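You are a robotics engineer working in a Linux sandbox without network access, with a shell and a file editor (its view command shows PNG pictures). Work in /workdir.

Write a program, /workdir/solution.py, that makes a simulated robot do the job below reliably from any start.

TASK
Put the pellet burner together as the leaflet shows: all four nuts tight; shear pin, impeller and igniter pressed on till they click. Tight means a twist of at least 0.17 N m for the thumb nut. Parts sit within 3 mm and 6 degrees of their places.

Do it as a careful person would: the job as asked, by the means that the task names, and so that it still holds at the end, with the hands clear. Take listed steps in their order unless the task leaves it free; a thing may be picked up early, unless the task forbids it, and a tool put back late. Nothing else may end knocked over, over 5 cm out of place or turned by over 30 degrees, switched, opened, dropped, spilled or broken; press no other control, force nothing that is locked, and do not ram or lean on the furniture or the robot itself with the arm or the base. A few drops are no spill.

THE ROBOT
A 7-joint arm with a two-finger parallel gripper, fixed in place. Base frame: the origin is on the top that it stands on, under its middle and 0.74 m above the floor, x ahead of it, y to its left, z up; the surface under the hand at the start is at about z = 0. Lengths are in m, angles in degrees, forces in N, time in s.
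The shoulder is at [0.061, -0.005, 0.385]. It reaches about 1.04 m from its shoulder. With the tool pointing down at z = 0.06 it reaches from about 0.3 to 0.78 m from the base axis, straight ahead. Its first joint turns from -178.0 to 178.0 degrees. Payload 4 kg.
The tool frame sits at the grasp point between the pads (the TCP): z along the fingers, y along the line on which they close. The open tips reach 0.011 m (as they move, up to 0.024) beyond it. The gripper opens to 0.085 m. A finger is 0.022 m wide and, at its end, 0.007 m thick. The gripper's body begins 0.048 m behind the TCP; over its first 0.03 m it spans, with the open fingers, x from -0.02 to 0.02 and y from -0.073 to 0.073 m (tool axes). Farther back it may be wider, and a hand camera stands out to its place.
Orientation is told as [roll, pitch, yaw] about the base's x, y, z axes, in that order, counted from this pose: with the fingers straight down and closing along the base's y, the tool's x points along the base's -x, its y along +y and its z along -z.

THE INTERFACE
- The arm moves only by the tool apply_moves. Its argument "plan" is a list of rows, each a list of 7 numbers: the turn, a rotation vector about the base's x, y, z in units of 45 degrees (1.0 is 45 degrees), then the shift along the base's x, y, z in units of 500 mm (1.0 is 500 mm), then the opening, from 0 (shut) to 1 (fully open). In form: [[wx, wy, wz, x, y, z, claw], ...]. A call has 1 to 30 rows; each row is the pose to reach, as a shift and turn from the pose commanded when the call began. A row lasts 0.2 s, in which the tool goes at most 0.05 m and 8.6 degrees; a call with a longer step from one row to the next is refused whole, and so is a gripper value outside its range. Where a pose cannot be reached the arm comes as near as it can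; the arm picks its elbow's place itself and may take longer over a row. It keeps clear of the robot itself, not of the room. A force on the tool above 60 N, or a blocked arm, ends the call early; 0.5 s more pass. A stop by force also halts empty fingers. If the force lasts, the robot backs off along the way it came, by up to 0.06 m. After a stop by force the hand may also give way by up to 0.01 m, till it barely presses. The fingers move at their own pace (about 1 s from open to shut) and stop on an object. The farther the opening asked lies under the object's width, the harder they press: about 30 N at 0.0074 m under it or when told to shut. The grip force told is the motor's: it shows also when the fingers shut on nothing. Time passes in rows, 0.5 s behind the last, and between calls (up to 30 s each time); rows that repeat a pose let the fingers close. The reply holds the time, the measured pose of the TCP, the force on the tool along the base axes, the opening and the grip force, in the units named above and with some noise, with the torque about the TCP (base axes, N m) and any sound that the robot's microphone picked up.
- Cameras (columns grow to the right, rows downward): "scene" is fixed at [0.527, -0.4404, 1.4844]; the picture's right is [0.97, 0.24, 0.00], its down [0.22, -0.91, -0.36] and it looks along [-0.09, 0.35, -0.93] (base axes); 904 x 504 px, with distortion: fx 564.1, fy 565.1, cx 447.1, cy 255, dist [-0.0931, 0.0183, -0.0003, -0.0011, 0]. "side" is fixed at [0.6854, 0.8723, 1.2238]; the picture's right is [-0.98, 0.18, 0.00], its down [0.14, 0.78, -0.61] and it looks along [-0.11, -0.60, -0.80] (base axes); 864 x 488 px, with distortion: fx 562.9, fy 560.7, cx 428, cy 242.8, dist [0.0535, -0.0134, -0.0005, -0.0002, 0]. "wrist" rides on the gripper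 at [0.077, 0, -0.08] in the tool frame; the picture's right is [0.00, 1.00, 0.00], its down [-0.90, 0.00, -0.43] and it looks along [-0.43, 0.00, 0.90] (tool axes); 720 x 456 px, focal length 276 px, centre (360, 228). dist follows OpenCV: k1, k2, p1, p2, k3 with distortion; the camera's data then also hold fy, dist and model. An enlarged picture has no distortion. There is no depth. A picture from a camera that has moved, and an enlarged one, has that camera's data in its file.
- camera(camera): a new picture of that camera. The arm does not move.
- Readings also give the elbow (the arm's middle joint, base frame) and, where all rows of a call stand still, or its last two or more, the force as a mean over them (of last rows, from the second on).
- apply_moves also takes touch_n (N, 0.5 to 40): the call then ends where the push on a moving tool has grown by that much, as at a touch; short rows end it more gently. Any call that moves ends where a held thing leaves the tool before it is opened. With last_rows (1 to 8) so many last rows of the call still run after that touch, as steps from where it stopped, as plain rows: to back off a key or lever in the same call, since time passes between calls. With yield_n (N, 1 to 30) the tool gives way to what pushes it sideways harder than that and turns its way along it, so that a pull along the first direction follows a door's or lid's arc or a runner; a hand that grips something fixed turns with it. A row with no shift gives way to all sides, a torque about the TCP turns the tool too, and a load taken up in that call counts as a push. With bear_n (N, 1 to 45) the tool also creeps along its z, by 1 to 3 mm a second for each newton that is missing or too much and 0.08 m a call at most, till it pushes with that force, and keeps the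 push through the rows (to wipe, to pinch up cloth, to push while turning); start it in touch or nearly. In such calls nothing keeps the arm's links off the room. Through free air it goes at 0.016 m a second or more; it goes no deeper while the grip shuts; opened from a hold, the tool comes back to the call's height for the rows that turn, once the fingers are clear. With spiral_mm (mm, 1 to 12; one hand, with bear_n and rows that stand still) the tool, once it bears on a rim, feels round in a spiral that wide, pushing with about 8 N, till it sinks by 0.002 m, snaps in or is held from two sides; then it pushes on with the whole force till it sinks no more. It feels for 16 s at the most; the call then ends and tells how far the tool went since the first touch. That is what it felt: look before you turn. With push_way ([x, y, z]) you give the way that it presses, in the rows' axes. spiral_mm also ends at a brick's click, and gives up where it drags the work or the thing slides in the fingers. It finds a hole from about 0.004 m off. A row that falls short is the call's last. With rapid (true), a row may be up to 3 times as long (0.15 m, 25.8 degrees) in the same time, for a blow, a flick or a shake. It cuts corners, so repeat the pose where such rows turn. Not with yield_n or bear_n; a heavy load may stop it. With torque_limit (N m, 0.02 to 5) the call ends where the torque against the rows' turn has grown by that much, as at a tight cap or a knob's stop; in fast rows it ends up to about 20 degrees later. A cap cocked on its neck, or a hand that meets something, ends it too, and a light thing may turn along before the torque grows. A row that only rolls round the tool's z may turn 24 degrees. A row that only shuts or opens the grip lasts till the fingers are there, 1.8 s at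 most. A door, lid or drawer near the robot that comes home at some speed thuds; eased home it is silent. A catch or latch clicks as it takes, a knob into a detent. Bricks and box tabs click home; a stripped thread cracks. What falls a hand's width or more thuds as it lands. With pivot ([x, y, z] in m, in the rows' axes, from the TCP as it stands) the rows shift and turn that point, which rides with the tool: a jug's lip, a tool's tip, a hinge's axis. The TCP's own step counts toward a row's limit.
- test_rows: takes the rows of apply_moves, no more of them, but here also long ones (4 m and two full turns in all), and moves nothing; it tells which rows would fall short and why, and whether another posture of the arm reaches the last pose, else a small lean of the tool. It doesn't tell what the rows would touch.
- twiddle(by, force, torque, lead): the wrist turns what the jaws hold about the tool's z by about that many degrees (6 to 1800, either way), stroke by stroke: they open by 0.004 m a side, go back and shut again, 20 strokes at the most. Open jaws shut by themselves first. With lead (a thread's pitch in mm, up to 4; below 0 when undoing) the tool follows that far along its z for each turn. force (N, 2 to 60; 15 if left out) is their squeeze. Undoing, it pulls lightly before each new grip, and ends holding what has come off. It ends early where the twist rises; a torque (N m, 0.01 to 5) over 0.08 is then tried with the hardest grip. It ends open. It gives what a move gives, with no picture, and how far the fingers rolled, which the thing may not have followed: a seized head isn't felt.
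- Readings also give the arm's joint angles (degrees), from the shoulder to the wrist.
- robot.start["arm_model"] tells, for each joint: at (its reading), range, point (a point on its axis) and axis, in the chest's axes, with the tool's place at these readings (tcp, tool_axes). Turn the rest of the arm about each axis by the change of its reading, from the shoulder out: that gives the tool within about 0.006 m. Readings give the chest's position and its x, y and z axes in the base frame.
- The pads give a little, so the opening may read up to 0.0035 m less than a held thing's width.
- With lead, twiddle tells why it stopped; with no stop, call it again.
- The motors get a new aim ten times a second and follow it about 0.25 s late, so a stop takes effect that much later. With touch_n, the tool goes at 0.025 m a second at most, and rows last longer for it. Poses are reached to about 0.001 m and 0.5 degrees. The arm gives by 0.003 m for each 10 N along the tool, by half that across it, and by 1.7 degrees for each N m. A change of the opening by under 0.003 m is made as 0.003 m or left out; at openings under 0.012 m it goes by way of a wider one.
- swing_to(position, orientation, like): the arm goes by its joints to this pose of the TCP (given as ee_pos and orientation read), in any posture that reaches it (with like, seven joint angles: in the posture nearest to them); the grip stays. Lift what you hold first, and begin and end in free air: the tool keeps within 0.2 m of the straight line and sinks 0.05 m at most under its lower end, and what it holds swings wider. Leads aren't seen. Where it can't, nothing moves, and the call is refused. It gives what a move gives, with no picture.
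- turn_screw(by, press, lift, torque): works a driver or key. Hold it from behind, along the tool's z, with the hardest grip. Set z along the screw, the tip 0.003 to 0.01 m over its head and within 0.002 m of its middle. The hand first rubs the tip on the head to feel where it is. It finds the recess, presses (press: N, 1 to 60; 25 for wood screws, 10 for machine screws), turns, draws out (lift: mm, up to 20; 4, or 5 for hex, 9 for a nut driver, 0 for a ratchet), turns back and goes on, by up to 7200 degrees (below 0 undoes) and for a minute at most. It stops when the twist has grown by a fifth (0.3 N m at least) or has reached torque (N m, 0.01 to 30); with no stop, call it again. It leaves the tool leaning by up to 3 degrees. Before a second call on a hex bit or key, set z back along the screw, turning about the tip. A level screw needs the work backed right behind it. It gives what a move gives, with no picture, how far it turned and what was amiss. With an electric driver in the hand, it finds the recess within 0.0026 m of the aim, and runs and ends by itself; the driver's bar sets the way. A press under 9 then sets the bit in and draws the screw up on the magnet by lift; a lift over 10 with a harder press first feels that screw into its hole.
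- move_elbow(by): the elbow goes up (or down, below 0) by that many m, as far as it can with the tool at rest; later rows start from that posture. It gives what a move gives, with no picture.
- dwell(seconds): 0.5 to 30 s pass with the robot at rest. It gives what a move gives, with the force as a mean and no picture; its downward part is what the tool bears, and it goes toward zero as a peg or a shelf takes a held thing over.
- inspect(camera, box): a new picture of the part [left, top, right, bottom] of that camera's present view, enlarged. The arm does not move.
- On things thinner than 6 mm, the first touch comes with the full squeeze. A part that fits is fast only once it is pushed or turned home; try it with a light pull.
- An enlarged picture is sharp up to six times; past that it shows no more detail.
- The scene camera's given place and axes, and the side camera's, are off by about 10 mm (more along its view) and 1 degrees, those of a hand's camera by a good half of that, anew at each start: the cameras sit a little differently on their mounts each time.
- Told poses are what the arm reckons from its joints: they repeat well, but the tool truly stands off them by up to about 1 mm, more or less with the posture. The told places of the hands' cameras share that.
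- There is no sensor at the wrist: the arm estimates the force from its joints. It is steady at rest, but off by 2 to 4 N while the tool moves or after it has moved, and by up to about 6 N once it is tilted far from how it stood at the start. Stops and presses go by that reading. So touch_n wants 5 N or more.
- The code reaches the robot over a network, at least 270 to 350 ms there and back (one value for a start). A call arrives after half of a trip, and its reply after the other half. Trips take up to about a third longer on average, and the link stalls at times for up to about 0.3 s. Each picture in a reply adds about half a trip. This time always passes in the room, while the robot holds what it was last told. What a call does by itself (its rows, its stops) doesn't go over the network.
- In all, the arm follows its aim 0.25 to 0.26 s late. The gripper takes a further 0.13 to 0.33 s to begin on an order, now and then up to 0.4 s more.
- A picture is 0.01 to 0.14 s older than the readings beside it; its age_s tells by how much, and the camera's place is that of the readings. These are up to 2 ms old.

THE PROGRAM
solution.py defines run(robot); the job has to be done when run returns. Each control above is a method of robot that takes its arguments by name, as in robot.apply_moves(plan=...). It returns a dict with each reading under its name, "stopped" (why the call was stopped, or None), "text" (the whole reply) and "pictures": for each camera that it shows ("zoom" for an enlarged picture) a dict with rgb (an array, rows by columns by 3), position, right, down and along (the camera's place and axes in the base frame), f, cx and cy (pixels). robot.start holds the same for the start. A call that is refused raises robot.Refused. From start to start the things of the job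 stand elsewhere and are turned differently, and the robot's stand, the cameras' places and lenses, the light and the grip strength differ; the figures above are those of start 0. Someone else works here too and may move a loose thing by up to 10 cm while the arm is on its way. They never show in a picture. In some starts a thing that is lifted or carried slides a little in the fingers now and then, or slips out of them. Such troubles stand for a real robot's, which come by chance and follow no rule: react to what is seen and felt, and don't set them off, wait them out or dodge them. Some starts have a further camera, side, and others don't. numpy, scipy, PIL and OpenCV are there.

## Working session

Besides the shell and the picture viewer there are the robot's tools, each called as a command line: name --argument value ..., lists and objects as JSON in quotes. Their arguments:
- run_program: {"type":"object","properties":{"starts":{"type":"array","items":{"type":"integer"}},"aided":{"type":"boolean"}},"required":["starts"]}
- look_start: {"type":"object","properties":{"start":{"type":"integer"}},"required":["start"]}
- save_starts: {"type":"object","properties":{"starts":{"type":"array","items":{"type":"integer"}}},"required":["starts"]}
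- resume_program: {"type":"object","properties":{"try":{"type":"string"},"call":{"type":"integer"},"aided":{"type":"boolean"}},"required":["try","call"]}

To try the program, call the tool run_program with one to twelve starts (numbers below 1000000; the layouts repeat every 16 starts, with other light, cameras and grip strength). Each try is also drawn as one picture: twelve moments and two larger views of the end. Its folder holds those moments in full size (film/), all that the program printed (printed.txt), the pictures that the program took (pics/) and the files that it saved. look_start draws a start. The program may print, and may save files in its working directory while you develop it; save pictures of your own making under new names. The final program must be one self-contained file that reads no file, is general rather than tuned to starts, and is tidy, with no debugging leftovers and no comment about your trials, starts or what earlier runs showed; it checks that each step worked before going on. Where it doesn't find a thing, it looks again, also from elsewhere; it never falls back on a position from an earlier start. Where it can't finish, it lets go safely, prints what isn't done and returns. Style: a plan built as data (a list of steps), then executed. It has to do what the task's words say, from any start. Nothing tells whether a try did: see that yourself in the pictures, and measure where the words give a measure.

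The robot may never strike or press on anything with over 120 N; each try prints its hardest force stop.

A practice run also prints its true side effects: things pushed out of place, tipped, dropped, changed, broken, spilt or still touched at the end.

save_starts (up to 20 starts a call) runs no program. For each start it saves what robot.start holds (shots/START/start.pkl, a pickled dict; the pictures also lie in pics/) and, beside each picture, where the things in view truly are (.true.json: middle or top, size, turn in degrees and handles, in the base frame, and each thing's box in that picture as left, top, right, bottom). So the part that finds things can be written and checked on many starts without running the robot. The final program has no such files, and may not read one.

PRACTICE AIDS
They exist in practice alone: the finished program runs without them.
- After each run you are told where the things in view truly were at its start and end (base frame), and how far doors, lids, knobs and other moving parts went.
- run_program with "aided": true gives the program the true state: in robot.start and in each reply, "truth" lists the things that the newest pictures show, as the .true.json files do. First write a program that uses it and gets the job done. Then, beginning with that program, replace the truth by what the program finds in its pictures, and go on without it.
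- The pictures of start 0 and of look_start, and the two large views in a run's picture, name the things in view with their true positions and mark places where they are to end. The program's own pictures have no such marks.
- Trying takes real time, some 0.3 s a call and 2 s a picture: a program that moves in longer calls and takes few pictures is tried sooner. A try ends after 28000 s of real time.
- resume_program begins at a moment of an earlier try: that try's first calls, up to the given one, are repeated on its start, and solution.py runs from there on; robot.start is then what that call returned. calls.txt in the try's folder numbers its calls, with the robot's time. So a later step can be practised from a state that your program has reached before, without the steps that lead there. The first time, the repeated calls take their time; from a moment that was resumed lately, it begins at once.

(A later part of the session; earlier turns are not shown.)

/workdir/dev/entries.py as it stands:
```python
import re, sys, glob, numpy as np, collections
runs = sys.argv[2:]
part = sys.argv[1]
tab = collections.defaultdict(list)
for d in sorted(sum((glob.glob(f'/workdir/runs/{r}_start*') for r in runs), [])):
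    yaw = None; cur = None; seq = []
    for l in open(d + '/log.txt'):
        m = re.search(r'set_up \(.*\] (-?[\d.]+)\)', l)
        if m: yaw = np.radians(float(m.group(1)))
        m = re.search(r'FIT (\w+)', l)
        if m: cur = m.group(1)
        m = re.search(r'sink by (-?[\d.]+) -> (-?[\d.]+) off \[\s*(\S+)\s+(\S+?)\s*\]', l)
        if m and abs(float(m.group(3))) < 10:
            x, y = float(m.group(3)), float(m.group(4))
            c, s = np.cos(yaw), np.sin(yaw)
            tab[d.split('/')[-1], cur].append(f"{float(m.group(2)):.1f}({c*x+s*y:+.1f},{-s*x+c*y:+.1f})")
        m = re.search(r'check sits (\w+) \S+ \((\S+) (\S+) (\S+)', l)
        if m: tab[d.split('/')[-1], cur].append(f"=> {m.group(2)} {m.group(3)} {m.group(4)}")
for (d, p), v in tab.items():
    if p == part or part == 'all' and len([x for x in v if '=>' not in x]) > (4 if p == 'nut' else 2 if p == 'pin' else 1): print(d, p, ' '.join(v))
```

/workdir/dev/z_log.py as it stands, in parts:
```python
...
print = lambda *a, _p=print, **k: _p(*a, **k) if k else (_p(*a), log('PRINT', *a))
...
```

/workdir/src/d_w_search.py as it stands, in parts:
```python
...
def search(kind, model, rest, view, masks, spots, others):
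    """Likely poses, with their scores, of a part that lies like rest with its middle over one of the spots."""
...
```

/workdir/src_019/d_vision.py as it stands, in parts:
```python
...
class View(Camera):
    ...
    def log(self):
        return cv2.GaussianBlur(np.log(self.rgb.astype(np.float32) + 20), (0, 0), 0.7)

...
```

```bash
cd /workdir && cat > dev/verify.py <<'E'
import re, sys, glob, numpy as np
for d in sorted(glob.glob(f'/workdir/runs/{sys.argv[1]}_start*'), key=lambda d: int(d.split('start')[-1])):
    L = open(d + '/log.txt').read().split('\n'); cur = None; snaps = []; nuts = []; rows = []; sounds = set(); fmax = 0
    for l in L:
        m = re.search(r'FIT (\w+)', l)
        if m: cur = m.group(1)
        m = re.search(r'heard: ([^|]*)', l)
        if m:
            if 'snap' in m.group(1): snaps.append(cur)
            else: sounds.add((cur, m.group(1).strip()[:30]))
        m = re.search(r'F \[([^\]]*)\] Mz (\S+) w (\S+) g (\S+)', l)
        if m:
            rows.append((float(m.group(2)), float(m.group(3)), float(m.group(4)))); fmax = max(fmax, np.linalg.norm(np.array(m.group(1).split(), float)))
        if '] screw_down' in l:
            R = np.array(rows[-45:]); g = R[(R[:, 2] > 10) & (R[:, 1] < 30)]
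            nuts.append(f"{np.abs(g[:,0]-np.median(g[:,0])).max():.2f}/{g[:,1].max()-np.median(g[:,1]):.1f}")
    print(d.split('_')[-1], 'snaps', snaps, 'nuts(Nm/mm)', nuts, 'F', round(fmax), sounds or '', L[-2].split(']')[-1])
E
python dev/verify.py 020; python dev/entries.py all 020 | cut -c1-330
```

```text
start16 snaps ['pin', 'impeller', 'igniter'] nuts(Nm/mm) ['0.31/1.4', '0.32/0.2', '0.51/1.4', '0.34/0.2'] F 7   END rss 374 cpu 129
start17 snaps ['pin', 'impeller', 'igniter'] nuts(Nm/mm) ['0.19/2.0', '0.23/2.0', '0.23/1.0', '0.29/1.6'] F 9   END rss 369 cpu 64
start18 snaps ['pin', 'impeller', 'igniter'] nuts(Nm/mm) ['0.35/1.2', '0.41/0.4', '0.39/1.2', '0.28/1.6'] F 23   END rss 369 cpu 77
start21 snaps ['pin', 'impeller', 'igniter'] nuts(Nm/mm) ['0.41/1.3', '0.40/0.5', '0.41/1.6', '0.37/0.7'] F 8   END rss 376 cpu 66
start24 snaps ['pin', 'impeller', 'igniter'] nuts(Nm/mm) ['0.41/0.8', '0.42/1.7', '0.31/1.0', '0.54/1.3'] F 10   END rss 369 cpu 122
start26 snaps ['pin', 'impeller', 'igniter'] nuts(Nm/mm) ['0.25/0.3', '0.29/1.7', '0.28/1.2', '0.25/1.4'] F 36   END rss 366 cpu 80
start32 snaps ['pin', 'impeller', 'igniter'] nuts(Nm/mm) ['0.30/1.2', '0.26/0.3', '0.35/1.2', '0.35/0.3'] F 7   END rss 369 cpu 106
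start33 snaps ['pin', 'impeller', 'igniter'] nuts(Nm/mm) ['0.56/1.7', '0.37/1.7', '0.50/1.7', '0.39/0.4'] F 14   END rss 361 cpu 70
start34 snaps ['pin', 'impeller', 'igniter'] nuts(Nm/mm) ['0.31/1.6', '0.47/0.4', '0.29/0.6', '0.34/1.2'] F 8   END rss 376 cpu 72
start35 snaps ['pin', 'impeller', 'igniter'] nuts(Nm/mm) ['0.27/0.3', '0.23/0.3', '0.26/0.6', '0.25/0.3'] F 9   END rss 373 cpu 76
start36 snaps ['pin', 'impeller', 'igniter'] nuts(Nm/mm) ['0.44/0.4', '0.47/0.6', '0.44/1.6', '0.35/0.2'] F 9   END rss 368 cpu 77
start37 snaps ['pin', 'impeller', 'igniter'] nuts(Nm/mm) ['0.27/1.6', '0.21/0.7', '0.30/0.8', '0.35/0.5'] F 8   END rss 367 cpu 67
020_start16 motor 4.0(+0.3,-0.6) 0.5(-0.2,-0.5) => -146.0 -17.7 0.3
020_start17 bearing 7.6(+0.5,+0.0) 0.5(-0.8,-0.4) => -64.4 -16.9 0.4
020_start17 motor 16.6(-0.5,-0.4) 0.9(+0.5,-0.8) => -144.8 -17.9 0.3
020_start17 cover 7.8(-0.7,-0.1) 0.6(-0.2,-0.9) => 12.1 -18.3 0.4
020_start18 bearing 7.4(-0.5,+0.3) 7.5(-0.8,+0.3) 7.7(+1.0,-0.4) 7.6(-0.5,+0.7) 0.8(-0.1,+0.1) => -64.2 -17.1 0.4
020_start21 bearing 7.0(-0.1,-0.2) 0.2(-0.3,-0.7) => -64.4 -16.7 0.7
020_start24 bearing 7.9(-0.1,+0.1) 1.0(-0.6,-0.3) => -64.2 -17.3 0.4
020_start24 spreader 6.9(+0.6,+0.0) -0.3(-0.5,-0.3) => 112.0 -16.4 5.3 => 112.5 -16.8 5.0
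020_start32 bearing 6.9(-0.1,-0.0) 7.1(+0.7,-1.1) 7.0(+0.9,+1.3) 7.0(-1.4,+0.6) 0.2(-0.1,-0.4) => -63.7 -17.2 -0.0
020_start33 bearing 7.1(-0.0,-0.7) 0.5(-0.3,-0.1) => -64.0 -17.1 0.9
020_start33 spreader 7.4(+0.4,+0.3) -0.2(-0.4,-0.6) => 111.7 -18.1 5.4 => 111.8 -18.5 5.4
020_start35 motor 6.6(-0.0,-0.3) 0.3(-0.2,-0.8) => -146.1 -17.6 0.1
020_start35 cover 8.0(-1.0,+0.5) 8.4(-0.7,-0.4) 8.0(+2.1,+0.2) 8.2(-0.6,-0.2) 0.5(-0.2,+0.4) => 11.6 -16.9 0.3 => 12.6 -17.0 0.4
020_start36 bearing 7.2(+0.1,-0.6) 7.8(-0.7,-1.2) 8.0(+1.1,+0.4) 7.9(-1.0,+0.6) 7.5(+0.4,-0.5) 8.1(+0.6,+1.4) 8.0(-1.4,-0.6) 8.1(+1.0,-0.6) 0.9(-0.1,+0.2) => -63.9 -17.5 -0.0
020_start37 bearing 7.5(-0.8,+0.5) 0.2(-0.3,-0.9) => -64.1 -17.4 0.6
020_start37 impeller 11.8(-0.3,+0.8) 1.1(-0.1,-0.6)
```

View /workdir/runs/020_start24/film.png

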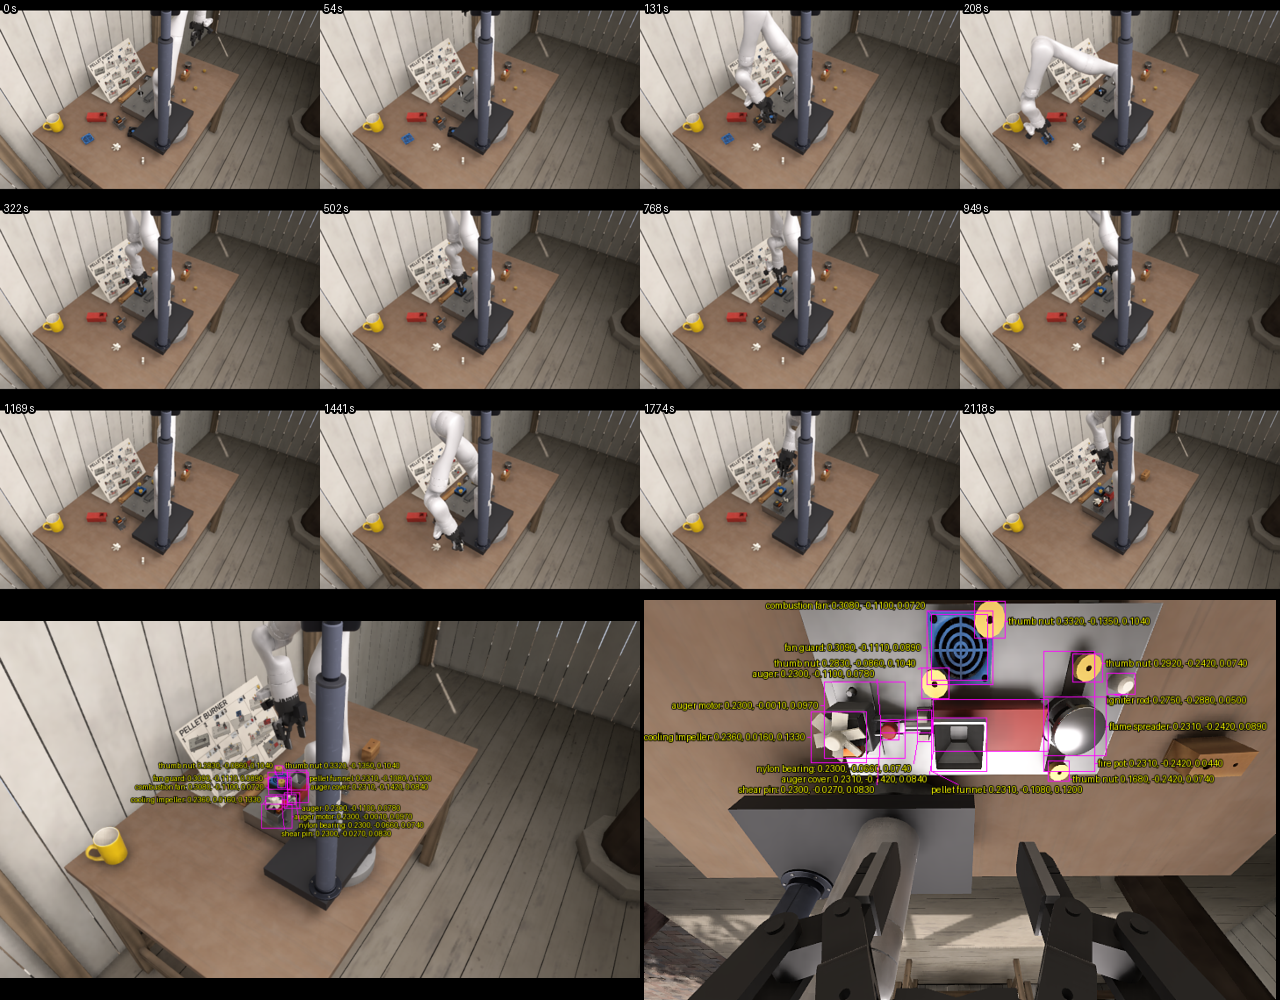

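```bash
cd /workdir; ls; ls runs | tail -15; wc -l src/*.py; cat dev/verify.py; cat src/i_fitter.py
```

```text
__pycache__
dev
pics
runs
shots
solution.py
src
src_019
start0
019_start29
019_start30
019_start31
020_start16
020_start17
020_start18
020_start21
020_start24
020_start26
020_start32
020_start33
020_start34
020_start35
020_start36
020_start37
    85 src/a_head.py
   122 src/b_shapes.py
   177 src/c_parts.py
   103 src/c_z.py
   268 src/d_vision.py
    77 src/d_w_search.py
   208 src/e_arm.py
   357 src/f_bench.py
   128 src/g_hand.py
   290 src/h_scout.py
   418 src/i_fitter.py
    95 src/j_plan.py
  2328 total
import re, sys, glob, numpy as np
for d in sorted(glob.glob(f'/workdir/runs/{sys.argv[1]}_start*'), key=lambda d: int(d.split('start')[-1])):
    L = open(d + '/log.txt').read().split('\n'); cur = None; snaps = []; nuts = []; rows = []; sounds = set(); fmax = 0
    for l in L:
        m = re.search(r'FIT (\w+)', l)
        if m: cur = m.group(1)
        m = re.search(r'heard: ([^|]*)', l)
        if m:
            if 'snap' in m.group(1): snaps.append(cur)
            else: sounds.add((cur, m.group(1).strip()[:30]))
        m = re.search(r'F \[([^\]]*)\] Mz (\S+) w (\S+) g (\S+)', l)
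        if m:
            rows.append((float(m.group(2)), float(m.group(3)), float(m.group(4)))); fmax = max(fmax, np.linalg.norm(np.array(m.group(1).split(), float)))
        if '] screw_down' in l:
            R = np.array(rows[-45:]); g = R[(R[:, 2] > 10) & (R[:, 1] < 30)]
            nuts.append(f"{np.abs(g[:,0]-np.median(g[:,0])).max():.2f}/{g[:,1].max()-np.median(g[:,1]):.1f}")
    print(d.split('_')[-1], 'snaps', snaps, 'nuts(Nm/mm)', nuts, 'F', round(fmax), sounds or '', L[-2].split(']')[-1])
# ---------------------------------------------------------------- taking and fitting parts

TOUCH = 6.0                # N
PRESSES = (22, 31, 40)     # N, tried in turn on a part that has to click
CLICKS = ('click', 'snap')
HOVER = 8.0                # mm between a carried part and its seat's entry while it is lined up
PITCH = 0.85               # mm by which a nut sinks in a turn of the hand
CORNER_RISE = 1.2 * MM     # by which the corners of a tight nut push the pads apart, at well over 0.17 N m
NUDGES = (0, 0.8, 0.8, 0.8, 0, 1.2, 1.2, 1.7)      # mm aside, each time another way, for tries at a seat


@dataclass
class Release:
    """How a part is let go: its turn in the seat, how many mm above it, and the opening."""
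    turn: np.ndarray
    drop: float
    opening: float


class Fitter:
    """Carries out one step of the plan.  After a Trouble, fit goes on from wherever the part then is."""

    def __init__(self, scout, step):
        self.scout, self.hand, self.step, self.fitted = scout, scout.hand, step, None
        self.parkings = self.entries = self.fastenings = self.troubles = 0
        self.nudges = (by * MM * heading(137.5 * k) for k, by in enumerate(itertools.cycle(NUDGES)))

    @property
    def bench(self):
        return self.hand.bench

    def fit(self):
        step = self.step
        waiting = [thing for thing in self.bench.named(step.part) if self.in_place(thing, step.tight)]
        if waiting and not self.hand.load and self.fastenings < 2:
            thing = waiting[0]
        else:
            self.take()
            thing, self.fastenings = self.put_in(), 0
        if not self.clicked():
            self.check(thing, step.tight)
            if step.fasten:
                self.fastenings += 1
                getattr(self, step.fasten)(thing)
        thing.pose = shifted(self.seated_like(thing), (thing.pose - self.seat())[:3, 3] * [1, 1, 0])
        self.fitted, thing.seated = thing, inverse(self.bench.chassis) @ thing.pose

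    def reopen(self):
        """Has the step gone through again: its part is looked at, and fitted anew if it has left its place."""
        self.fitted.seated, self.fitted = None, None

    # ---- the seat

    def seat(self):
        hosts = self.bench.named(self.step.host, fitted=True)
        host = hosts[0].pose if hosts else self.bench.chassis
        return pose(host[:3, 3], yaw=yaw_of(host)) @ self.step.seat

    def mouth(self):
        """The seat, moved sideways under the hole of the step's guide."""
        guides, seat = self.bench.named(self.step.guide, fitted=True), self.seat()
        return shifted(seat, (guides[0].pose - seat)[:3, 3] * [1, 1, 0]) if guides else seat

    def seated_like(self, thing):
        """The pose in the seat that is headed as the thing is now."""
        seat = min((self.seat() @ alike for alike in thing.kind.alike), key=lambda T: angle_between(T, thing.pose))
        return turned(seat, turn_of(thing.pose @ inverse(seat)) * UP, seat[:3, 3])

    def height_of(self, thing):
        """How many mm the thing stands over its seat."""
        return (thing.pose - self.seat())[2, 3] / MM

    def in_place(self, thing, too_high):
        miss = (thing.pose - self.seat())[:3, 3] / MM
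        miss[2] -= np.clip(miss[2], 0, too_high)
        seats = [self.seated_like(thing)] if thing.kind.period <= 60 else [self.seat() @ alike for alike in thing.kind.alike]
        return np.linalg.norm(miss) < 2.6 and min(angle_between(T, thing.pose) for T in seats) < (8 if too_high else 5)

    def sight_seat(self, views):
        """Measures the chassis and the parts that the seat is on from here."""
        bench = self.bench
        others = [thing.body for thing in bench.things]
        bench.place_chassis(refine(CHASSIS, bench.chassis, views, spread(2, 2, 1, 0.02, 0.02, 0.3), (3, 2, 1.2, 0.8, 0.8), others))
        for host in bench.named(self.step.host, fitted=True) + bench.named(self.step.guide, fitted=True):
            host.pose = refine(*host.body, views, spread(0.7, 0.7, 0.2, 0.1, 0.1, 1), (2, 1.2, 0.8, 0.6), bench.bodies([host]))

    def check(self, thing, too_high):
        """Makes sure, by looking from here and if need be from elsewhere, that a part which has been let go is in place."""
        hand, model, guess = self.hand, thing.kind.model, self.seated_like(thing)
        lifts, others = np.arange(-2, 12, 0.7)[:, None] * MM * UP, self.bench.bodies([thing])
        for attempt in range(3):
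            thing.pose = guess
            if attempt:
                hand.travel(hand.viewpoint(thing.middle, 0.22, thing.corners, attempt))
            view = hand.look(thing.corners, 0.012)
            scores = scan(model, guess, lifts, view, MM, model.radius / 25, others) - 8 * abs(lifts[:, 2] - 0.6 * too_high * MM)
            thing.pose = refine(model, shifted(guess, lifts[scores.argmax()]), [view], spread(0.7, 0.7, 1.5, 1, 1, 2),
                                (2.5, 1.8, 1.2, 0.8, 0.8), others)
            thing.score = match(model, thing.pose, [view], others)[0] / thing.kind.usual
            if thing.score > LIKELY and self.in_place(thing, too_high):
                return
        self.scout.follow_up(thing)
        raise Trouble(f'the {thing.kind.name} does not sit in its place')

    # ---- choosing a hold

    def hidden(self, thing, tool):
        """Whether other parts would stand between the camera and the way into the seat."""
        entry = self.step.entry * MM * UP
        eye = apply(shifted(tool, entry + HOVER * MM * UP), WRIST_CAMERA[:3, 3])
        mouth = self.seat()[None, :3, 3] + entry + 3 * MM * UP
        return any(model.hides(apply(inverse(T), eye), apply(inverse(T), mouth))[0] for model, T in self.bench.bodies([thing]))

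    def release_for(self, thing, hold, known):
        """The cost of fitting a thing that is held so, and how to let go of it; known keeps what was worked out."""
        seat, drops, best = self.seat(), self.step.drops, (np.inf, None)
        for drop, alike in itertools.product(drops, thing.kind.alike):
            tool, fall = shifted(seat, drop * MM * UP) @ alike @ hold.tool, 2 * drop / max(4, *drops)
            if fall < best[0] and -tool[2, 2] > STEEPEST:
                key = (tuple(np.round(tool[:3] * [300, 300, 300, 3000]).ravel()), hold.width)
                if key not in known:
                    cost, opening = set_cost(self.bench, thing, tool, hold.width)
                    known[key] = cost + 1.5 * (np.isfinite(cost) and self.hidden(thing, tool)), opening
                cost, opening = known[key]
                if cost + fall < best[0]:
                    best = (cost + fall, Release(alike, drop, opening))
        return best

    def release(self):
        """How to let go of the load in its seat; None if it cannot be fitted as it is held."""
        return self.release_for(self.hand.load, self.hand.hold(), {})[1]

    def choose(self):
        """The part for this step, a hold on it and the opening to come with.  If no hold lets it be fitted well,
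        the hold is one with which it can be laid down better.  None if there is no hold at all."""
        known, things = {}, self.bench.named(self.step.part)

        def to_seat(option):
            later = self.release_for(*option, known)[0]
            cost, opening = pick_cost(self.bench, *option) if np.isfinite(later) else (np.inf, None)
            return cost + later, opening

        def to_table(option):
            later = best_rest(option[0].kind, option[1])[0]
            cost, opening = pick_cost(self.bench, *option) if np.isfinite(later) else (np.inf, None)
            return cost + later, opening

        best = None
        for rolled in (False, True):
            if best is None or best[0] > 6:
                options = [(hold.cost, (thing, hold)) for thing in things for hold in possible_holds(thing, rolled)]
                best = cheapest(options, to_seat, best)
                best = cheapest([(cost + 7 + 5 * self.parkings, option) for cost, option in options], to_table, best)
        return best and (*best[1], best[2])

    def next_holds(self, thing):
        """Some of the best holds with which the thing, lying as it does, could be fitted, or else laid down better."""
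        known, holds = {}, sorted(possible_holds(thing, False), key=lambda hold: hold.cost)
        holds = [hold for hold in holds if pads_only(thing, hold)]
        fitting = (hold for hold in holds if self.release_for(thing, hold, known)[0] < 7)
        righting = (hold for hold in holds if best_rest(thing.kind, hold)[0] < tilt_of(thing.pose) / 5 - 2)
        spacing = 6 if thing.kind.period <= 60 and thing.stands else 1
        return list(itertools.islice(fitting, 0, 12 * spacing, spacing)) or list(itertools.islice(righting, 12))

    # ---- taking

    def take(self):
        """Ends with the part in the hand, held so that it can be fitted."""
        hand = self.hand
        if hand.load and hand.holds() and self.entries < 2 and self.release() and hand.lift_off():
            return
        for _ in range(5):
            self.free_hand()
            if not self.bench.named(self.step.part):
                self.scout.survey()
            if not self.bench.named(self.step.part):
                raise Trouble(f'the {self.step.part} is not found')
            choice = self.choose()
            thing = self.bench.named(self.step.part)[0]
            if choice:
                self.fetch(*choice)
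                if self.release():
                    return
            elif not self.scout.visit([thing], self.troubles):
                self.scout.find_again(thing)
            elif self.choose() is None:
                self.push_clear(thing)
        raise Trouble(f'the {self.step.part} cannot be held so that it fits')

    def reach_in(self, hover, tool):
        hand = self.hand
        self.scout.handled.add(self.step.part)
        hand.go([hover, between(hover, tool, 0.25)])
        if not hand.follow([tool], step=0.005, touch_n=TOUCH):
            hand.go([hover])
            self.scout.look_round(tool[:3, 3])
            raise Trouble('the fingers met something on their way')

    def fetch(self, thing, hold, opening):
        hand, name, before = self.hand, thing.kind.name, thing.pose
        hand.travel(hover_over(thing, thing.pose @ hold.coming))
        hand.grip(opening)
        if self.scout.refit(thing, hand.look(thing.corners, 0.03), 12 * MM) < LIKELY:
            self.scout.find_again(thing)
            raise Trouble(f'the {name} was not where it had been')
        cost, opening = pick_cost(self.bench, thing, hold, 0.2 * MM)
        if np.isinf(cost) or angle_between(before, thing.pose) > 20:
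            raise Trouble(f'the {name} needs another hold')
        if abs(opening - hand.opening) > MM:
            hand.grip(opening)
        tool = thing.pose @ hold.coming
        hover = hover_over(thing, tool)
        self.reach_in(hover, tool)
        miss = (inverse(hand.tool) @ tool)[:3, 3] * [1, 0, 1]
        hand.load_width, hand.told, self.entries = hold.width, '', 0
        hand.grip(0.0)
        if not hand.holds():
            hand.grip(opening)
            hand.go([hover])
            raise Trouble(f'the fingers did not close on the {name}')
        hand.load, hand.in_hand = thing, pose(miss) @ inverse(hold.tool)
        self.scout.in_stand.discard(name)
        if not hand.lift_off():
            raise Trouble(f'the {name} did not come up')
        self.gauge(hand.look(thing.corners, 0.015))

    def push_clear(self, thing):
        """Pushes a thing that cannot be held where it lies to a freer place."""
        hand = self.hand
        tool, shift = best_push(self.bench, thing)
        hand.travel(backed(tool, 0.08))
        hand.grip(0.0)
        self.reach_in(backed(tool, 0.08), tool)
        hand.follow([shifted(tool, shift)], step=0.005, touch_n=SNAG)
        thing.pose = shifted(thing.pose, (hand.tool - tool)[:3, 3] * [1, 1, 0] - 0.006 * unit(shift))
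        back = shifted(hand.aim, -0.006 * unit(shift))
        hand.go([back, backed(back, 0.08)])
        hand.grip(0.06)
        self.scout.follow_up(thing)

    def gauge(self, view):
        """Measures how the load lies in the fingers, where it may have slid."""
        hand, load = self.hand, self.hand.load
        model, axes, guess = load.kind.model, view.tool[:3, :3], view.tool @ hand.in_hand
        pads = apply(inverse(guess), view.tool[:3, 3] + 0.015 * axes[:, 2])
        shifts, slid = grid(0.012, 0, 0.012, step=MM) @ axes.T, guess
        for axis, angles in ((1, (5, 10, 16)), (0, (3, 6, 12, 18)), (2, (3, 6))):
            trials = []
            for angle in (0, *angles, *np.negative(angles)):
                T = turned(slid, angle * axes[:, axis], apply(slid, pads))
                scores = scan(model, T, shifts, view, MM, model.radius / 25, ()) - 4 * np.linalg.norm(shifts, axis=1)
                trials.append((scores.max() - abs(angle) / 400, shifted(T, shifts[scores.argmax()])))
            slid = max(trials, key=lambda trial: trial[0])[1]
        others = self.bench.bodies([load])
        fits = [refine(model, T, [view], stray, (2.5, 1.8, 1.2, 0.8, 0.6, 0.6), others, axes, pivot=pads)
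                for T, stray in ((guess, spread(1, 0.5, 0.4, 0.7, 1.2, 1)), (slid, spread(4, 1, 4, 2, 6, 2)))]
        scores = [match(model, T, [view], others)[0] / load.kind.usual for T in fits]
        best = int(scores[1] > scores[0] + 0.08)
        if scores[best] < 0.4:
            raise Trouble(f'the {load.kind.name} is not seen in the fingers')
        hand.in_hand, load.pose = inverse(view.tool) @ fits[best], fits[best]

    # ---- letting go

    def sink(self, by, force=TOUCH):
        """Lowers the load by that many mm, or until it bears."""
        hand = self.hand
        hand.follow([shifted(hand.aim, -by * MM * UP)], step=0.003, touch_n=force)
        if not hand.holds():
            raise Trouble(f'the {hand.load.kind.name} has left the fingers')

    def let_go(self, opening, back=0.02):
        hand, thing = self.hand, self.hand.load
        hand.load = None
        hand.grip(opening)
        hand.go([backed(hand.aim, back)], step=0.015)
        return thing

    def lay_aside(self):
        """Lays the load on a free place of the table, as nearly upright as its hold allows."""
        hand, load, hold = self.hand, self.hand.load, self.hand.hold()
        _, rest, lying = best_rest(load.kind, hold)
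        if rest is None:
            rest = lying = shifted(load.pose, -load.middle * [1, 1, 0] - load.corners[:, 2].min() * UP)
        load.pose = pose(load.middle * [1, 1, 0]) @ lying
        place, opening = parking_place(self.bench, load, hold, rest, lying, self.next_holds(load))
        hand.travel(shifted(place, 0.025 * UP) @ hold.tool)
        self.sink(28)
        self.parkings += 1
        self.let_go(opening, 0.05).pose = place @ inverse(rest) @ lying
        self.scout.follow_up(load)

    def free_hand(self):
        """Gets rid of what the hand still holds, or finds what it has lost."""
        hand = self.hand
        if hand.load and hand.holds() and hand.lift_off():
            self.lay_aside()
        elif hand.load:
            thing = self.let_go(min(hand.load_width + 0.01, FULL_OPENING), 0.04)
            if np.linalg.norm((thing.pose - self.seat())[:2, 3]) < 0.02:
                self.scout.leads.append(Thing(thing.kind, self.seated_like(thing), POSSIBLE))
            self.scout.follow_up(thing)

    # ---- putting in

    def line_up(self):
        """Brings the load over the mouth of its seat, and tells how to let go of it."""
        hand, load = self.hand, self.hand.load
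        for _ in range(4):
            release = self.release()
            if release is None:
                raise Trouble(f'the {load.kind.name} cannot be fitted as it is held')
            above = at_mm(0, 0, self.step.entry + HOVER) @ release.turn
            hand.travel(self.mouth() @ above @ inverse(hand.in_hand), touch_n=TOUCH + 3)
            close = hand.look(np.vstack([load.corners, load.corners - HOVER * MM * UP]), 0.008)
            self.gauge(close)
            self.sight_seat([close, hand.look()])
            wanted = self.mouth() @ above
            if apart(wanted, load.pose) < 2.5 * MM and angle_between(wanted, load.pose) < 2.5:
                return release
        raise Trouble(f'the {load.kind.name} does not come into line')

    def enter(self, release):
        """Lowers the load through the mouth into its seat; False if it is held up on the way."""
        hand, step, load = self.hand, self.step, self.hand.load
        above = at_mm(0, 0, max(step.entry, release.drop) + 2.5) @ release.turn
        tool = shifted(self.mouth() @ above, next(self.nudges)) @ inverse(hand.in_hand)
        hand.go([tool])
        hand.settle(tool)
        if step.guide:
            self.sink(self.height_of(load) - step.entry + 7, step.push)
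            if self.height_of(load) > step.entry - 2.5:
                return False
            hand.go([shifted(hand.aim, 0.7 * (self.seat() - self.mouth())[:3, 3])])
        self.sink(self.height_of(load) - (release.drop or -2.5), step.push)
        return self.height_of(load) <= release.drop + step.tight + 2

    def put_in(self):
        """Lowers the load into its seat, pushes it home if it is one that clicks, and lets go of it."""
        hand, step = self.hand, self.step
        self.entries += 1
        for _ in range(4):
            release = self.line_up()
            if self.enter(release):
                if step.fasten == 'press_home' and not release.drop:
                    self.push_down(shifted(hand.aim, -self.height_of(hand.load) * MM * UP))
                return self.let_go(release.opening)
            hand.go([shifted(hand.aim, (step.entry + HOVER - self.height_of(hand.load)) * MM * UP)], step=0.01)
        raise Trouble(f'the {step.part} does not go in')

    # ---- making fast

    def clicked(self):
        return self.step.fasten == 'press_home' and self.hand.was_told(*CLICKS)

    def push_down(self, home):
        """Pushes, harder each time, until there is a click; with the part home, the tool is at that pose."""
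        hand = self.hand
        for force in PRESSES:
            if not self.clicked():
                if hand.follow([shifted(home, -(3 + 0.55 * force) * MM * UP)], step=0.0015, touch_n=force):
                    hand.follow([hand.tool])

    def press_home(self, thing):
        """Presses on the part's top with the shut fingers until it clicks."""
        hand, bench, down = self.hand, self.bench, -self.height_of(thing) * MM * UP
        poses = fingertip_poses(bench, apply(thing.pose, thing.kind.model.high * UP))
        best = cheapest([(cost + angle_between(T, hand.aim) / 200, T) for cost, T in poses],
                        lambda T: (0 if bench.hand_gap(shifted(T, down), 0, [thing]) > 3 * MM else np.inf, None))
        if best is None:
            raise Trouble(f'there is no room to press the {thing.kind.name}')
        tool = best[1]
        hand.go([backed(hand.aim, 0.015)])
        hand.travel(shifted(tool, 0.008 * UP))
        hand.grip(0.0)
        self.push_down(shifted(tool, down))
        hand.go([shifted(tool, 0.015 * UP)])
        hand.grip(0.035)
        if not self.clicked():
            raise Trouble(f'the {thing.kind.name} does not click')

    def rides_over(self, path):
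        """Twists along the path, row by row, until the pads ride over the nut's corners; False if the nut goes along."""
        hand, narrowest = self.hand, self.hand.width
        for T in strides([hand.aim, *path], 0.045, 7.6):
            hand.go([T])
            if hand.width > narrowest + CORNER_RISE:
                return True
            narrowest = min(narrowest, hand.width)
        return False

    def screw_down(self, nut):
        """Turns the nut down its stud, stroke by stroke, until it has withstood the pads twice."""
        hand, stroke, width = self.hand, best_stroke(self.bench, nut), nut.kind.grips[0].width * MM
        height, sunk, stops, squeeze = self.height_of(nut), 0.0, 0, 0.0
        hand.travel(backed(stroke[0], 0.03))
        hand.grip(width + STROKE_PLAY)
        self.reach_in(backed(stroke[0], 0.03), stroke[0])
        hand.load_width = width
        while stops < 2 and sunk < height + 2.5:
            poses = [shifted(T, -min(sunk, height) * MM * UP) for T in stroke]
            hand.go(poses[round(angle_between(hand.aim, poses[0]) / STROKE_STEP)::-1])
            hand.grip(squeeze)
            if not hand.holds():
                break
            squeeze = width - 4 * MM if hand.reply['grip_force'] > 35 else squeeze
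            path = [hand.aim @ inverse(poses[0]) @ T for T in poses[1:]]
            if sunk > height - 0.9:
                stops += self.rides_over(path)
            else:
                hand.go(path)
            sunk += PITCH * angle_between(hand.tool, poses[0]) / 360
            hand.grip(width + STROKE_PLAY)
        hand.grip(width + STROKE_PLAY)
        hand.go([backed(hand.aim, 0.025)])
        self.check(nut, 0 if stops == 2 else self.step.tight)
        if stops < 2:
            raise Trouble('the nut does not come tight')
```

```bash
cd /workdir; cat dev/z_log.py; cat dev/lg.sh; grep -n "screw_down" runs/020_start35/log.txt | head; 
```

```text
import resource, time, traceback, pickle
np.set_printoptions(precision=2, suppress=True, linewidth=200)
_LOG = open('log.txt', 'w')
_NAMES = {'fire pot': 'pot', 'flame spreader': 'spreader', 'combustion fan': 'fan', 'fan guard': 'guard', 'auger motor': 'motor', 'nylon bearing': 'bearing', 'auger': 'auger', 'auger cover': 'cover', 'pellet funnel': 'funnel', 'thumb nut': 'nut', 'cooling impeller': 'impeller', 'igniter rod': 'igniter', 'shear pin': 'pin'}
_S = dict(n=0, pic=0, truth=[], t=0)
def log(*a):
    print(f"[{_S['n']} {_S['t']:.0f}s]", *a, file=_LOG, flush=True)
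def _show(T):
    r = turn_of(pose(yaw=-yaw_of(T)) @ T)
    return f"({T[0,3]*1e3:.1f} {T[1,3]*1e3:.1f} {T[2,3]*1e3:.1f} | {np.round(r[:2] if abs(r[2]) < 0.1 else r, 1)} {yaw_of(T):.1f})"
def _diff(A, B): return f"d{(A[:3,3]-B[:3,3])*1e3} r{turn_of(A@inverse(B))}"
def _vs(thing):
    c = [t for t in _S['truth'] if _NAMES.get(t['name']) == thing.kind.name]
    if not c: return ''
    t = min(c, key=lambda t: np.linalg.norm(thing.middle - t['centre']))
    return f"vs-truth {(thing.middle - t['centre'])*1e3} yaw {wrap(yaw_of(thing.pose)-t['yaw'], thing.kind.period or 1):.0f} tilt {t['tilt']}"
class _Robot:
    def __init__(s, r): s.r, s.start, s.Refused = r, r.start, r.Refused
    def __getattr__(s, name):
        def f(**kw):
            _S['n'] += 1
            try: rep = getattr(s.r, name)(**kw)
            except s.Refused as e:
                _S['n'] -= 1; log('REFUSED', name, str(e)[:300]); raise
            if rep.get('truth'): _S['truth'] = rep['truth']['things'] if isinstance(rep['truth'], dict) else rep['truth']
            if 't' in rep: _S['t'] = rep['t']
            if 'ee_pos' in rep:
                opts = {k: v for k, v in kw.items() if k not in ('plan', 'position', 'orientation', 'like')}
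                extra = [l for l in rep['text'].split('\n') if l.split(':')[0] not in ('t', 'ee_pos', 'orientation', 'force', 'moment', 'grip_width', 'grip_force', 'joint angles', 'elbow', 'chest position', 'chest axes', 'truth', "joints allow a turn about the tool's z of") and l.strip()]
                log('   .', name, len(kw.get('plan', [])) or '', opts or '', 'p', (np.array(rep['ee_pos']) * 1e3).round(1), 'F', np.round(rep['force'], 0), 'Mz %.2f' % rep['moment'][2], 'w %.1f' % (rep['grip_width'] * 1e3), 'g %.0f' % rep['grip_force'], 'q', np.round(rep['joint angles']).astype(int), 'STOP' if rep['stopped'] else '', ' | '.join(extra).replace('; the commanded pose now lies on the row\'s line, as far along as the tool got', '').replace('the force on the tool changed by as much as was asked', 'touch')[:600])
            return rep
        return f
def _wrap(cls, name, after=None, before=None):
    old = getattr(cls, name)
    def new(self, *a, **k):
        t0 = time.process_time()
        b = before(self, *a, **k) if before else None
        try: r = old(self, *a, **k)
        except Trouble as e:
            raise
        if after: log(name, after(self, r, b, *a, **k), '' if time.process_time() - t0 < 2 else 'cpu %.0f' % (time.process_time() - t0))
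        return r
    setattr(cls, name, new)
_wrap(Scout, 'set_up', lambda s, r, b: f"{_show(s.bench.chassis)} mount {s.hand.mount[:3,3]*1e3} {turn_of(s.hand.mount)}")
_wrap(Scout, 'survey', lambda s, r, b, *a: f"stations {len(s.stations)} " + ' '.join(f"{t.kind.name}:{t.score:.2f}" for t in s.bench.things))
_wrap(Scout, 'look_round', lambda s, r, b, t: str(t*1e3))
_wrap(Scout, 'refit', lambda s, r, b, t, *a: f"{t.kind.name} {r:.2f} {_show(t.pose)} {_diff(t.pose, b)} {_vs(t)}", lambda s, t, *a: t.pose)
_wrap(Fitter, 'choose', lambda s, r, b: f"== {s.step.part} " + (f"hold {_show(r[1].coming @ inverse(pose(rotation=FINGERS_DOWN)))} w {r[1].width*1e3:.0f} cost {r[1].cost:.1f} open {r[2]*1e3:.0f}" if r else 'NONE'))
_wrap(Fitter, 'gauge', lambda s, r, b, v: f"{_diff(s.hand.in_hand, b)} m {np.round(match(*s.hand.load.body, [v], s.bench.bodies([s.hand.load])), 2)} {_vs(s.hand.load)}", lambda s, v: s.hand.in_hand)
_wrap(Fitter, 'sight_seat', lambda s, r, b, v: f"{_diff(s.seat(), b)} mouth {(s.mouth()-s.seat())[:2,3]*1e3} m {np.round(match(CHASSIS, s.bench.chassis, v, [t.body for t in s.bench.things]), 2)}", lambda s, v: s.seat())
_wrap(Fitter, 'sink', lambda s, r, b, by, *a: f"by {by:.1f} -> {s.height_of(s.hand.load):.1f} off {(s.hand.load.pose - s.seat())[:2,3]*1e3}")
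_wrap(Fitter, 'check', lambda s, r, b, t, th: f"sits {t.kind.name} {t.score:.2f} {_show(inverse(s.bench.chassis) @ t.pose)} {_diff(t.pose, s.seated_like(t))} {_vs(t)}")
_wrap(Fitter, 'push_clear', lambda s, r, b, t: '')
def _snap(s):
    h = s.hand
    if h.load: return
    d = dict(chassis=h.bench.chassis, leaflet=h.bench.leaflet, things=[(t.kind.name, t.pose, t.seated) for t in h.bench.things], mount=h.mount, offset=h.offset,
             in_stand=s.scout.in_stand, kin=dict(h.kinematics.__dict__), opening=h.opening)
    pickle.dump(d, open(f"snap_{_S['n']}.pkl", 'wb')); log('FIT', s.step.part, 'snap', _S['n'])
_wrap(Fitter, 'fit', None, _snap)
_wrap(Fitter, 'screw_down', lambda s, r, b, t: _vs(t))
_wrap(Fitter, 'press_home', lambda s, r, b, t: '')
_wrap(Fitter, 'lay_aside', lambda s, r, b: '')
print = lambda *a, _p=print, **k: _p(*a, **k) if k else (_p(*a), log('PRINT', *a))
_run = run
def run(robot):
    try: _run(_Robot(robot))
    except Exception:
        log(traceback.format_exc()); print(traceback.format_exc()[-600:])
    log('END rss', resource.getrusage(0).ru_maxrss // 1000, 'cpu', int(time.process_time()))
#!/bin/bash
# lg.sh run start [grep -v pattern]: the log without the call lines
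grep -v '^\[[0-9]* [0-9]*s\]    \. ' /workdir/runs/$1_start$2/log.txt | cut -c1-${3:-190}
273:[278 532s] screw_down  
409:[410 809s] screw_down  
567:[564 1108s] screw_down  
733:[726 1416s] screw_down  
```

```bash
cd /workdir; n=$(grep -n "\] screw_down" runs/020_start35/log.txt | head -1 | cut -d: -f1); sed -n "$((n-50)),$((n))p" runs/020_start35/log.txt | cut -c1-200
```

```text
[229 466s]    . apply_moves 1  p [ 334.4 -136.3  129.6] F [ 1.  3. -2.] Mz -0.22 w 23.1 g 19 q [ -8  33  24 133 -41  20  19]  
[230 467s]    . apply_moves 1  p [ 334.2 -136.5  129.6] F [ 2.  4. -1.] Mz -0.11 w 23.1 g 19 q [ -7  34  26 133 -43  21  14]  
[231 468s]    . apply_moves 1  p [ 334.1 -136.6  129.6] F [ 1.  4. -1.] Mz 0.01 w 23.1 g 18 q [ -6  34  28 134 -45  22   9]  
[232 469s]    . apply_moves 1  p [ 333.8 -136.5  129.9] F [ 0.  3. -0.] Mz -0.09 w 23.1 g 18 q [ -4  34  30 134 -47  23   3]  
[233 470s]    . apply_moves 1  p [ 333.7 -136.6  129.9] F [ 1. -0. -1.] Mz 0.01 w 23.1 g 18 q [ -2  35  34 134 -50  24   0]  
[234 471s]    . apply_moves 1  p [ 333.5 -136.6  129.8] F [ 2.  1. -2.] Mz -0.15 w 23.1 g 19 q [  0  36  36 134 -52  26  -6]  
[235 472s]    . apply_moves 1  p [ 333.3 -136.6  129.8] F [-1.  0.  2.] Mz 0.09 w 23.1 g 19 q [  1  36  38 134 -54  26 -12]  
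[236 473s]    . apply_moves 1  p [ 333.4 -136.7  129.6] F [-1. -2. -1.] Mz -0.05 w 23.1 g 19 q [  2  36  40 134 -55  27 -18]  
[237 475s]    . apply_moves 1  p [ 333.4 -136.7  129.6] F [ 1. -0. -4.] Mz -0.05 w 33.7 g 0 q [  2  36  40 134 -55  27 -18]  mean force: [0.84, -0.21, -3.7]
[238 479s]    . apply_moves 19  p [ 333.4 -135.6  128.3] F [ 1.  1. -2.] Mz -0.04 w 33.7 g 0 q [-25  32   2 133  -4  14  79]  
[239 481s]    . apply_moves 1  p [ 333.6 -135.   128.5] F [ 1.  1. -2.] Mz 0.01 w 24.8 g 18 q [-25  32   2 133  -4  14  79]  mean force: [0.89, 1.0, -1.82]
[240 482s]    . apply_moves 1  p [ 333.6 -135.   128.4] F [ 2. -0. -2.] Mz -0.05 w 24.8 g 18 q [-24  32   4 133  -7  15  75]  
[241 483s]    . apply_moves 1  p [ 333.6 -135.1  128.4] F [ 2.  0. -2.] Mz -0.25 w 24.8 g 18 q [-22  32   5 133 -10  15  70]  
[242 484s]    . apply_moves 1  p [ 333.7 -135.3  128.3] F [ 3. -0. -2.] Mz 0.02 w 24.8 g 18 q [-22  32   6 133 -13  16  66]  
[243 485s]    . apply_moves 1  p [ 333.7 -135.3  128.3] F [ 3.  2. -2.] Mz -0.15 w 24.8 g 18 q [-21  32   8 133 -16  16  62]  
[244 486s]    . apply_moves 1  p [ 333.6 -135.4  128.3] F [ 3.  3. -2.] Mz -0.05 w 24.8 g 18 q [-20  32   9 133 -19  16  57]  
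[245 487s]    . apply_moves 1  p [ 333.6 -135.4  128.3] F [ 3.  3. -0.] Mz -0.13 w 24.8 g 19 q [-18  32  11 133 -22  16  52]  
[246 488s]    . apply_moves 1  p [ 333.6 -135.4  128.3] F [ 4.  3. -2.] Mz -0.16 w 24.8 g 18 q [-17  32  12 133 -25  16  48]  
[247 489s]    . apply_moves 1  p [ 333.6 -135.4  128.3] F [ 4.  2. -1.] Mz 0.12 w 24.8 g 18 q [-16  32  14 133 -27  17  43]  
[248 491s]    . apply_moves 1  p [ 333.6 -135.4  128.3] F [ 1.  1. -3.] Mz -0.18 w 24.8 g 18 q [-14  32  16 133 -30  17  38]  
[249 492s]    . apply_moves 1  p [ 333.6 -135.4  128.3] F [ 1. -0. -6.] Mz 0.02 w 24.8 g 18 q [-12  33  19 133 -34  18  35]  
[250 493s]    . apply_moves 1  p [ 333.7 -135.8  129.2] F [ 3.  0. -4.] Mz -0.06 w 24.0 g 17 q [-11  33  21 133 -37  19  30]  
[251 494s]    . apply_moves 1  p [ 334.1 -136.2  129.5] F [ 2. -1. -2.] Mz -0.13 w 23.1 g 16 q [-10  33  23 133 -39  20  25]  
[252 495s]    . apply_moves 1  p [ 334.  -136.2  129.5] F [ 4. -3. -3.] Mz 0.01 w 23.1 g 19 q [ -8  33  25 134 -41  20  20]  
[253 496s]    . apply_moves 1  p [ 333.8 -136.2  129.5] F [ 4. -2. -3.] Mz -0.08 w 23.1 g 18 q [ -7  34  26 134 -44  21  15]  
[254 497s]    . apply_moves 1  p [ 333.7 -136.2  129.5] F [ 3. -1. -2.] Mz 0.08 w 23.1 g 19 q [ -5  34  28 134 -46  22  10]  
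[255 498s]    . apply_moves 1  p [ 333.7 -136.2  129.6] F [ 4. -1. -1.] Mz 0.14 w 23.1 g 18 q [ -4  34  31 134 -48  23   4]  
[256 499s]    . apply_moves 1  p [ 333.5 -136.1  129.5] F [ 3. -2. -1.] Mz 0.16 w 23.1 g 19 q [ -3  35  32 134 -50  24  -1]  
[257 501s]    . apply_moves 1  p [ 333.4 -135.5  129.5] F [0. 1. 4.] Mz -0.04 w 23.6 g 21 q [ -1  35  34 134 -52  25  -7]  
[258 503s]    . apply_moves 1  p [ 333.4 -135.5  129.2] F [2. 2. 2.] Mz 0.12 w 24.5 g 19 q [  1  36  38 134 -54  26 -11]  
[259 504s]    . apply_moves 1  p [ 333.2 -135.3  127.9] F [ 2.  1. -2.] Mz -0.09 w 33.7 g 0 q [  1  36  37 134 -55  26 -11]  mean force: [2.15, 1.05, -0.22]
[260 509s]    . apply_moves 20  p [ 333.6 -135.   128. ] F [ 1. -2. -3.] Mz -0.12 w 33.7 g 0 q [-24  32   2 133  -5  14  79]  
[261 511s]    . apply_moves 1  p [ 333.6 -135.   128. ] F [ 1. -2. -3.] Mz -0.09 w 23.6 g 17 q [-24  32   2 133  -5  15  79]  mean force: [1.1, -1.74, -2.75]
[262 512s]    . apply_moves 1  p [ 333.3 -135.4  127.9] F [ 1.  0. -1.] Mz 0.17 w 24.5 g 20 q [-23  32   4 133  -8  15  75]  
[263 513s]    . apply_moves 1  p [ 333.3 -135.3  127.9] F [ 1. -0. -2.] Mz 0.18 w 24.8 g 22 q [-22  32   6 133 -10  15  70]  
[264 515s]    . apply_moves 1  p [ 333.6 -135.2  127.9] F [ 1. -0. -0.] Mz -0.05 w 24.8 g 18 q [-21  32   7 133 -13  15  66]  
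[265 517s]    . apply_moves 1  p [ 333.6 -135.3  128.2] F [ 2. -0. -1.] Mz -0.09 w 24.5 g 19 q [-20  32   8 133 -16  16  62]  
[266 518s]    . apply_moves 1  p [ 333.6 -135.6  128.6] F [ 1. -1. -1.] Mz -0.12 w 23.6 g 17 q [-19  32  10 133 -19  16  57]  
[267 519s]    . apply_moves 1  p [ 334.  -135.5  128.8] F [ 1.  0. -1.] Mz 0.22 w 23.6 g 19 q [-18  32  11 133 -22  16  53]  
[268 520s]    . apply_moves 1  p [ 333.5 -135.6  129. ] F [ 2. -0. -2.] Mz 0.20 w 24.5 g 21 q [-17  32  13 133 -25  16  48]  
[269 522s]    . apply_moves 1  p [ 333.9 -135.7  129. ] F [ 4. -1. -1.] Mz -0.21 w 24.8 g 18 q [-16  32  14 134 -28  17  43]  
[270 523s]    . apply_moves 1  p [ 333.1 -135.4  129.1] F [ 1. -2. -1.] Mz 0.00 w 24.8 g 18 q [-13  32  18 133 -32  18  40]  
[271 524s]    . apply_moves 1  p [ 334.1 -135.6  129.2] F [ 2. -1. -1.] Mz -0.02 w 24.5 g 18 q [-12  33  20 133 -34  19  35]  
[272 525s]    . apply_moves 1  p [ 333.2 -134.8  129. ] F [ 1. -3. -1.] Mz -0.18 w 23.6 g 18 q [-10  33  22 134 -37  19  30]  
[273 527s]    . apply_moves 1  p [ 333.6 -135.2  129. ] F [ 2. -3.  2.] Mz -0.12 w 23.1 g 17 q [ -9  33  23 134 -40  19  26]  
[274 528s]    . apply_moves 1  p [ 333.2 -134.7  128.8] F [ 1. -3.  0.] Mz -0.03 w 24.5 g 20 q [ -8  33  25 134 -42  20  20]  
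[275 530s]    . apply_moves 1  p [ 333.2 -134.7  128.8] F [ 2. -1. -3.] Mz -0.22 w 33.7 g 0 q [ -8  33  25 134 -42  20  20]  mean force: [2.52, -0.86, -2.63]
[276 531s]    . apply_moves 1  p [ 333.2 -134.7  128.8] F [ 2. -1. -3.] Mz -0.22 w 33.7 g 0 q [ -8  33  25 134 -42  20  20]  mean force: [2.39, -0.59, -2.71]
[277 532s]    . apply_moves 1  p [ 333.2 -134.3  152.8] F [ 2.  0. -1.] Mz -0.21 w 33.7 g 0 q [ -3  30  31 133 -37  25  16]  
[278 532s] check sits nut 1.20 (-44.6 35.7 33.3 | [ 0.1 -0.1] 148.7) d[-0.52 -0.05  0.35] r[ 0.1  -0.02 -0.  ]  
[278 532s] screw_down  
```

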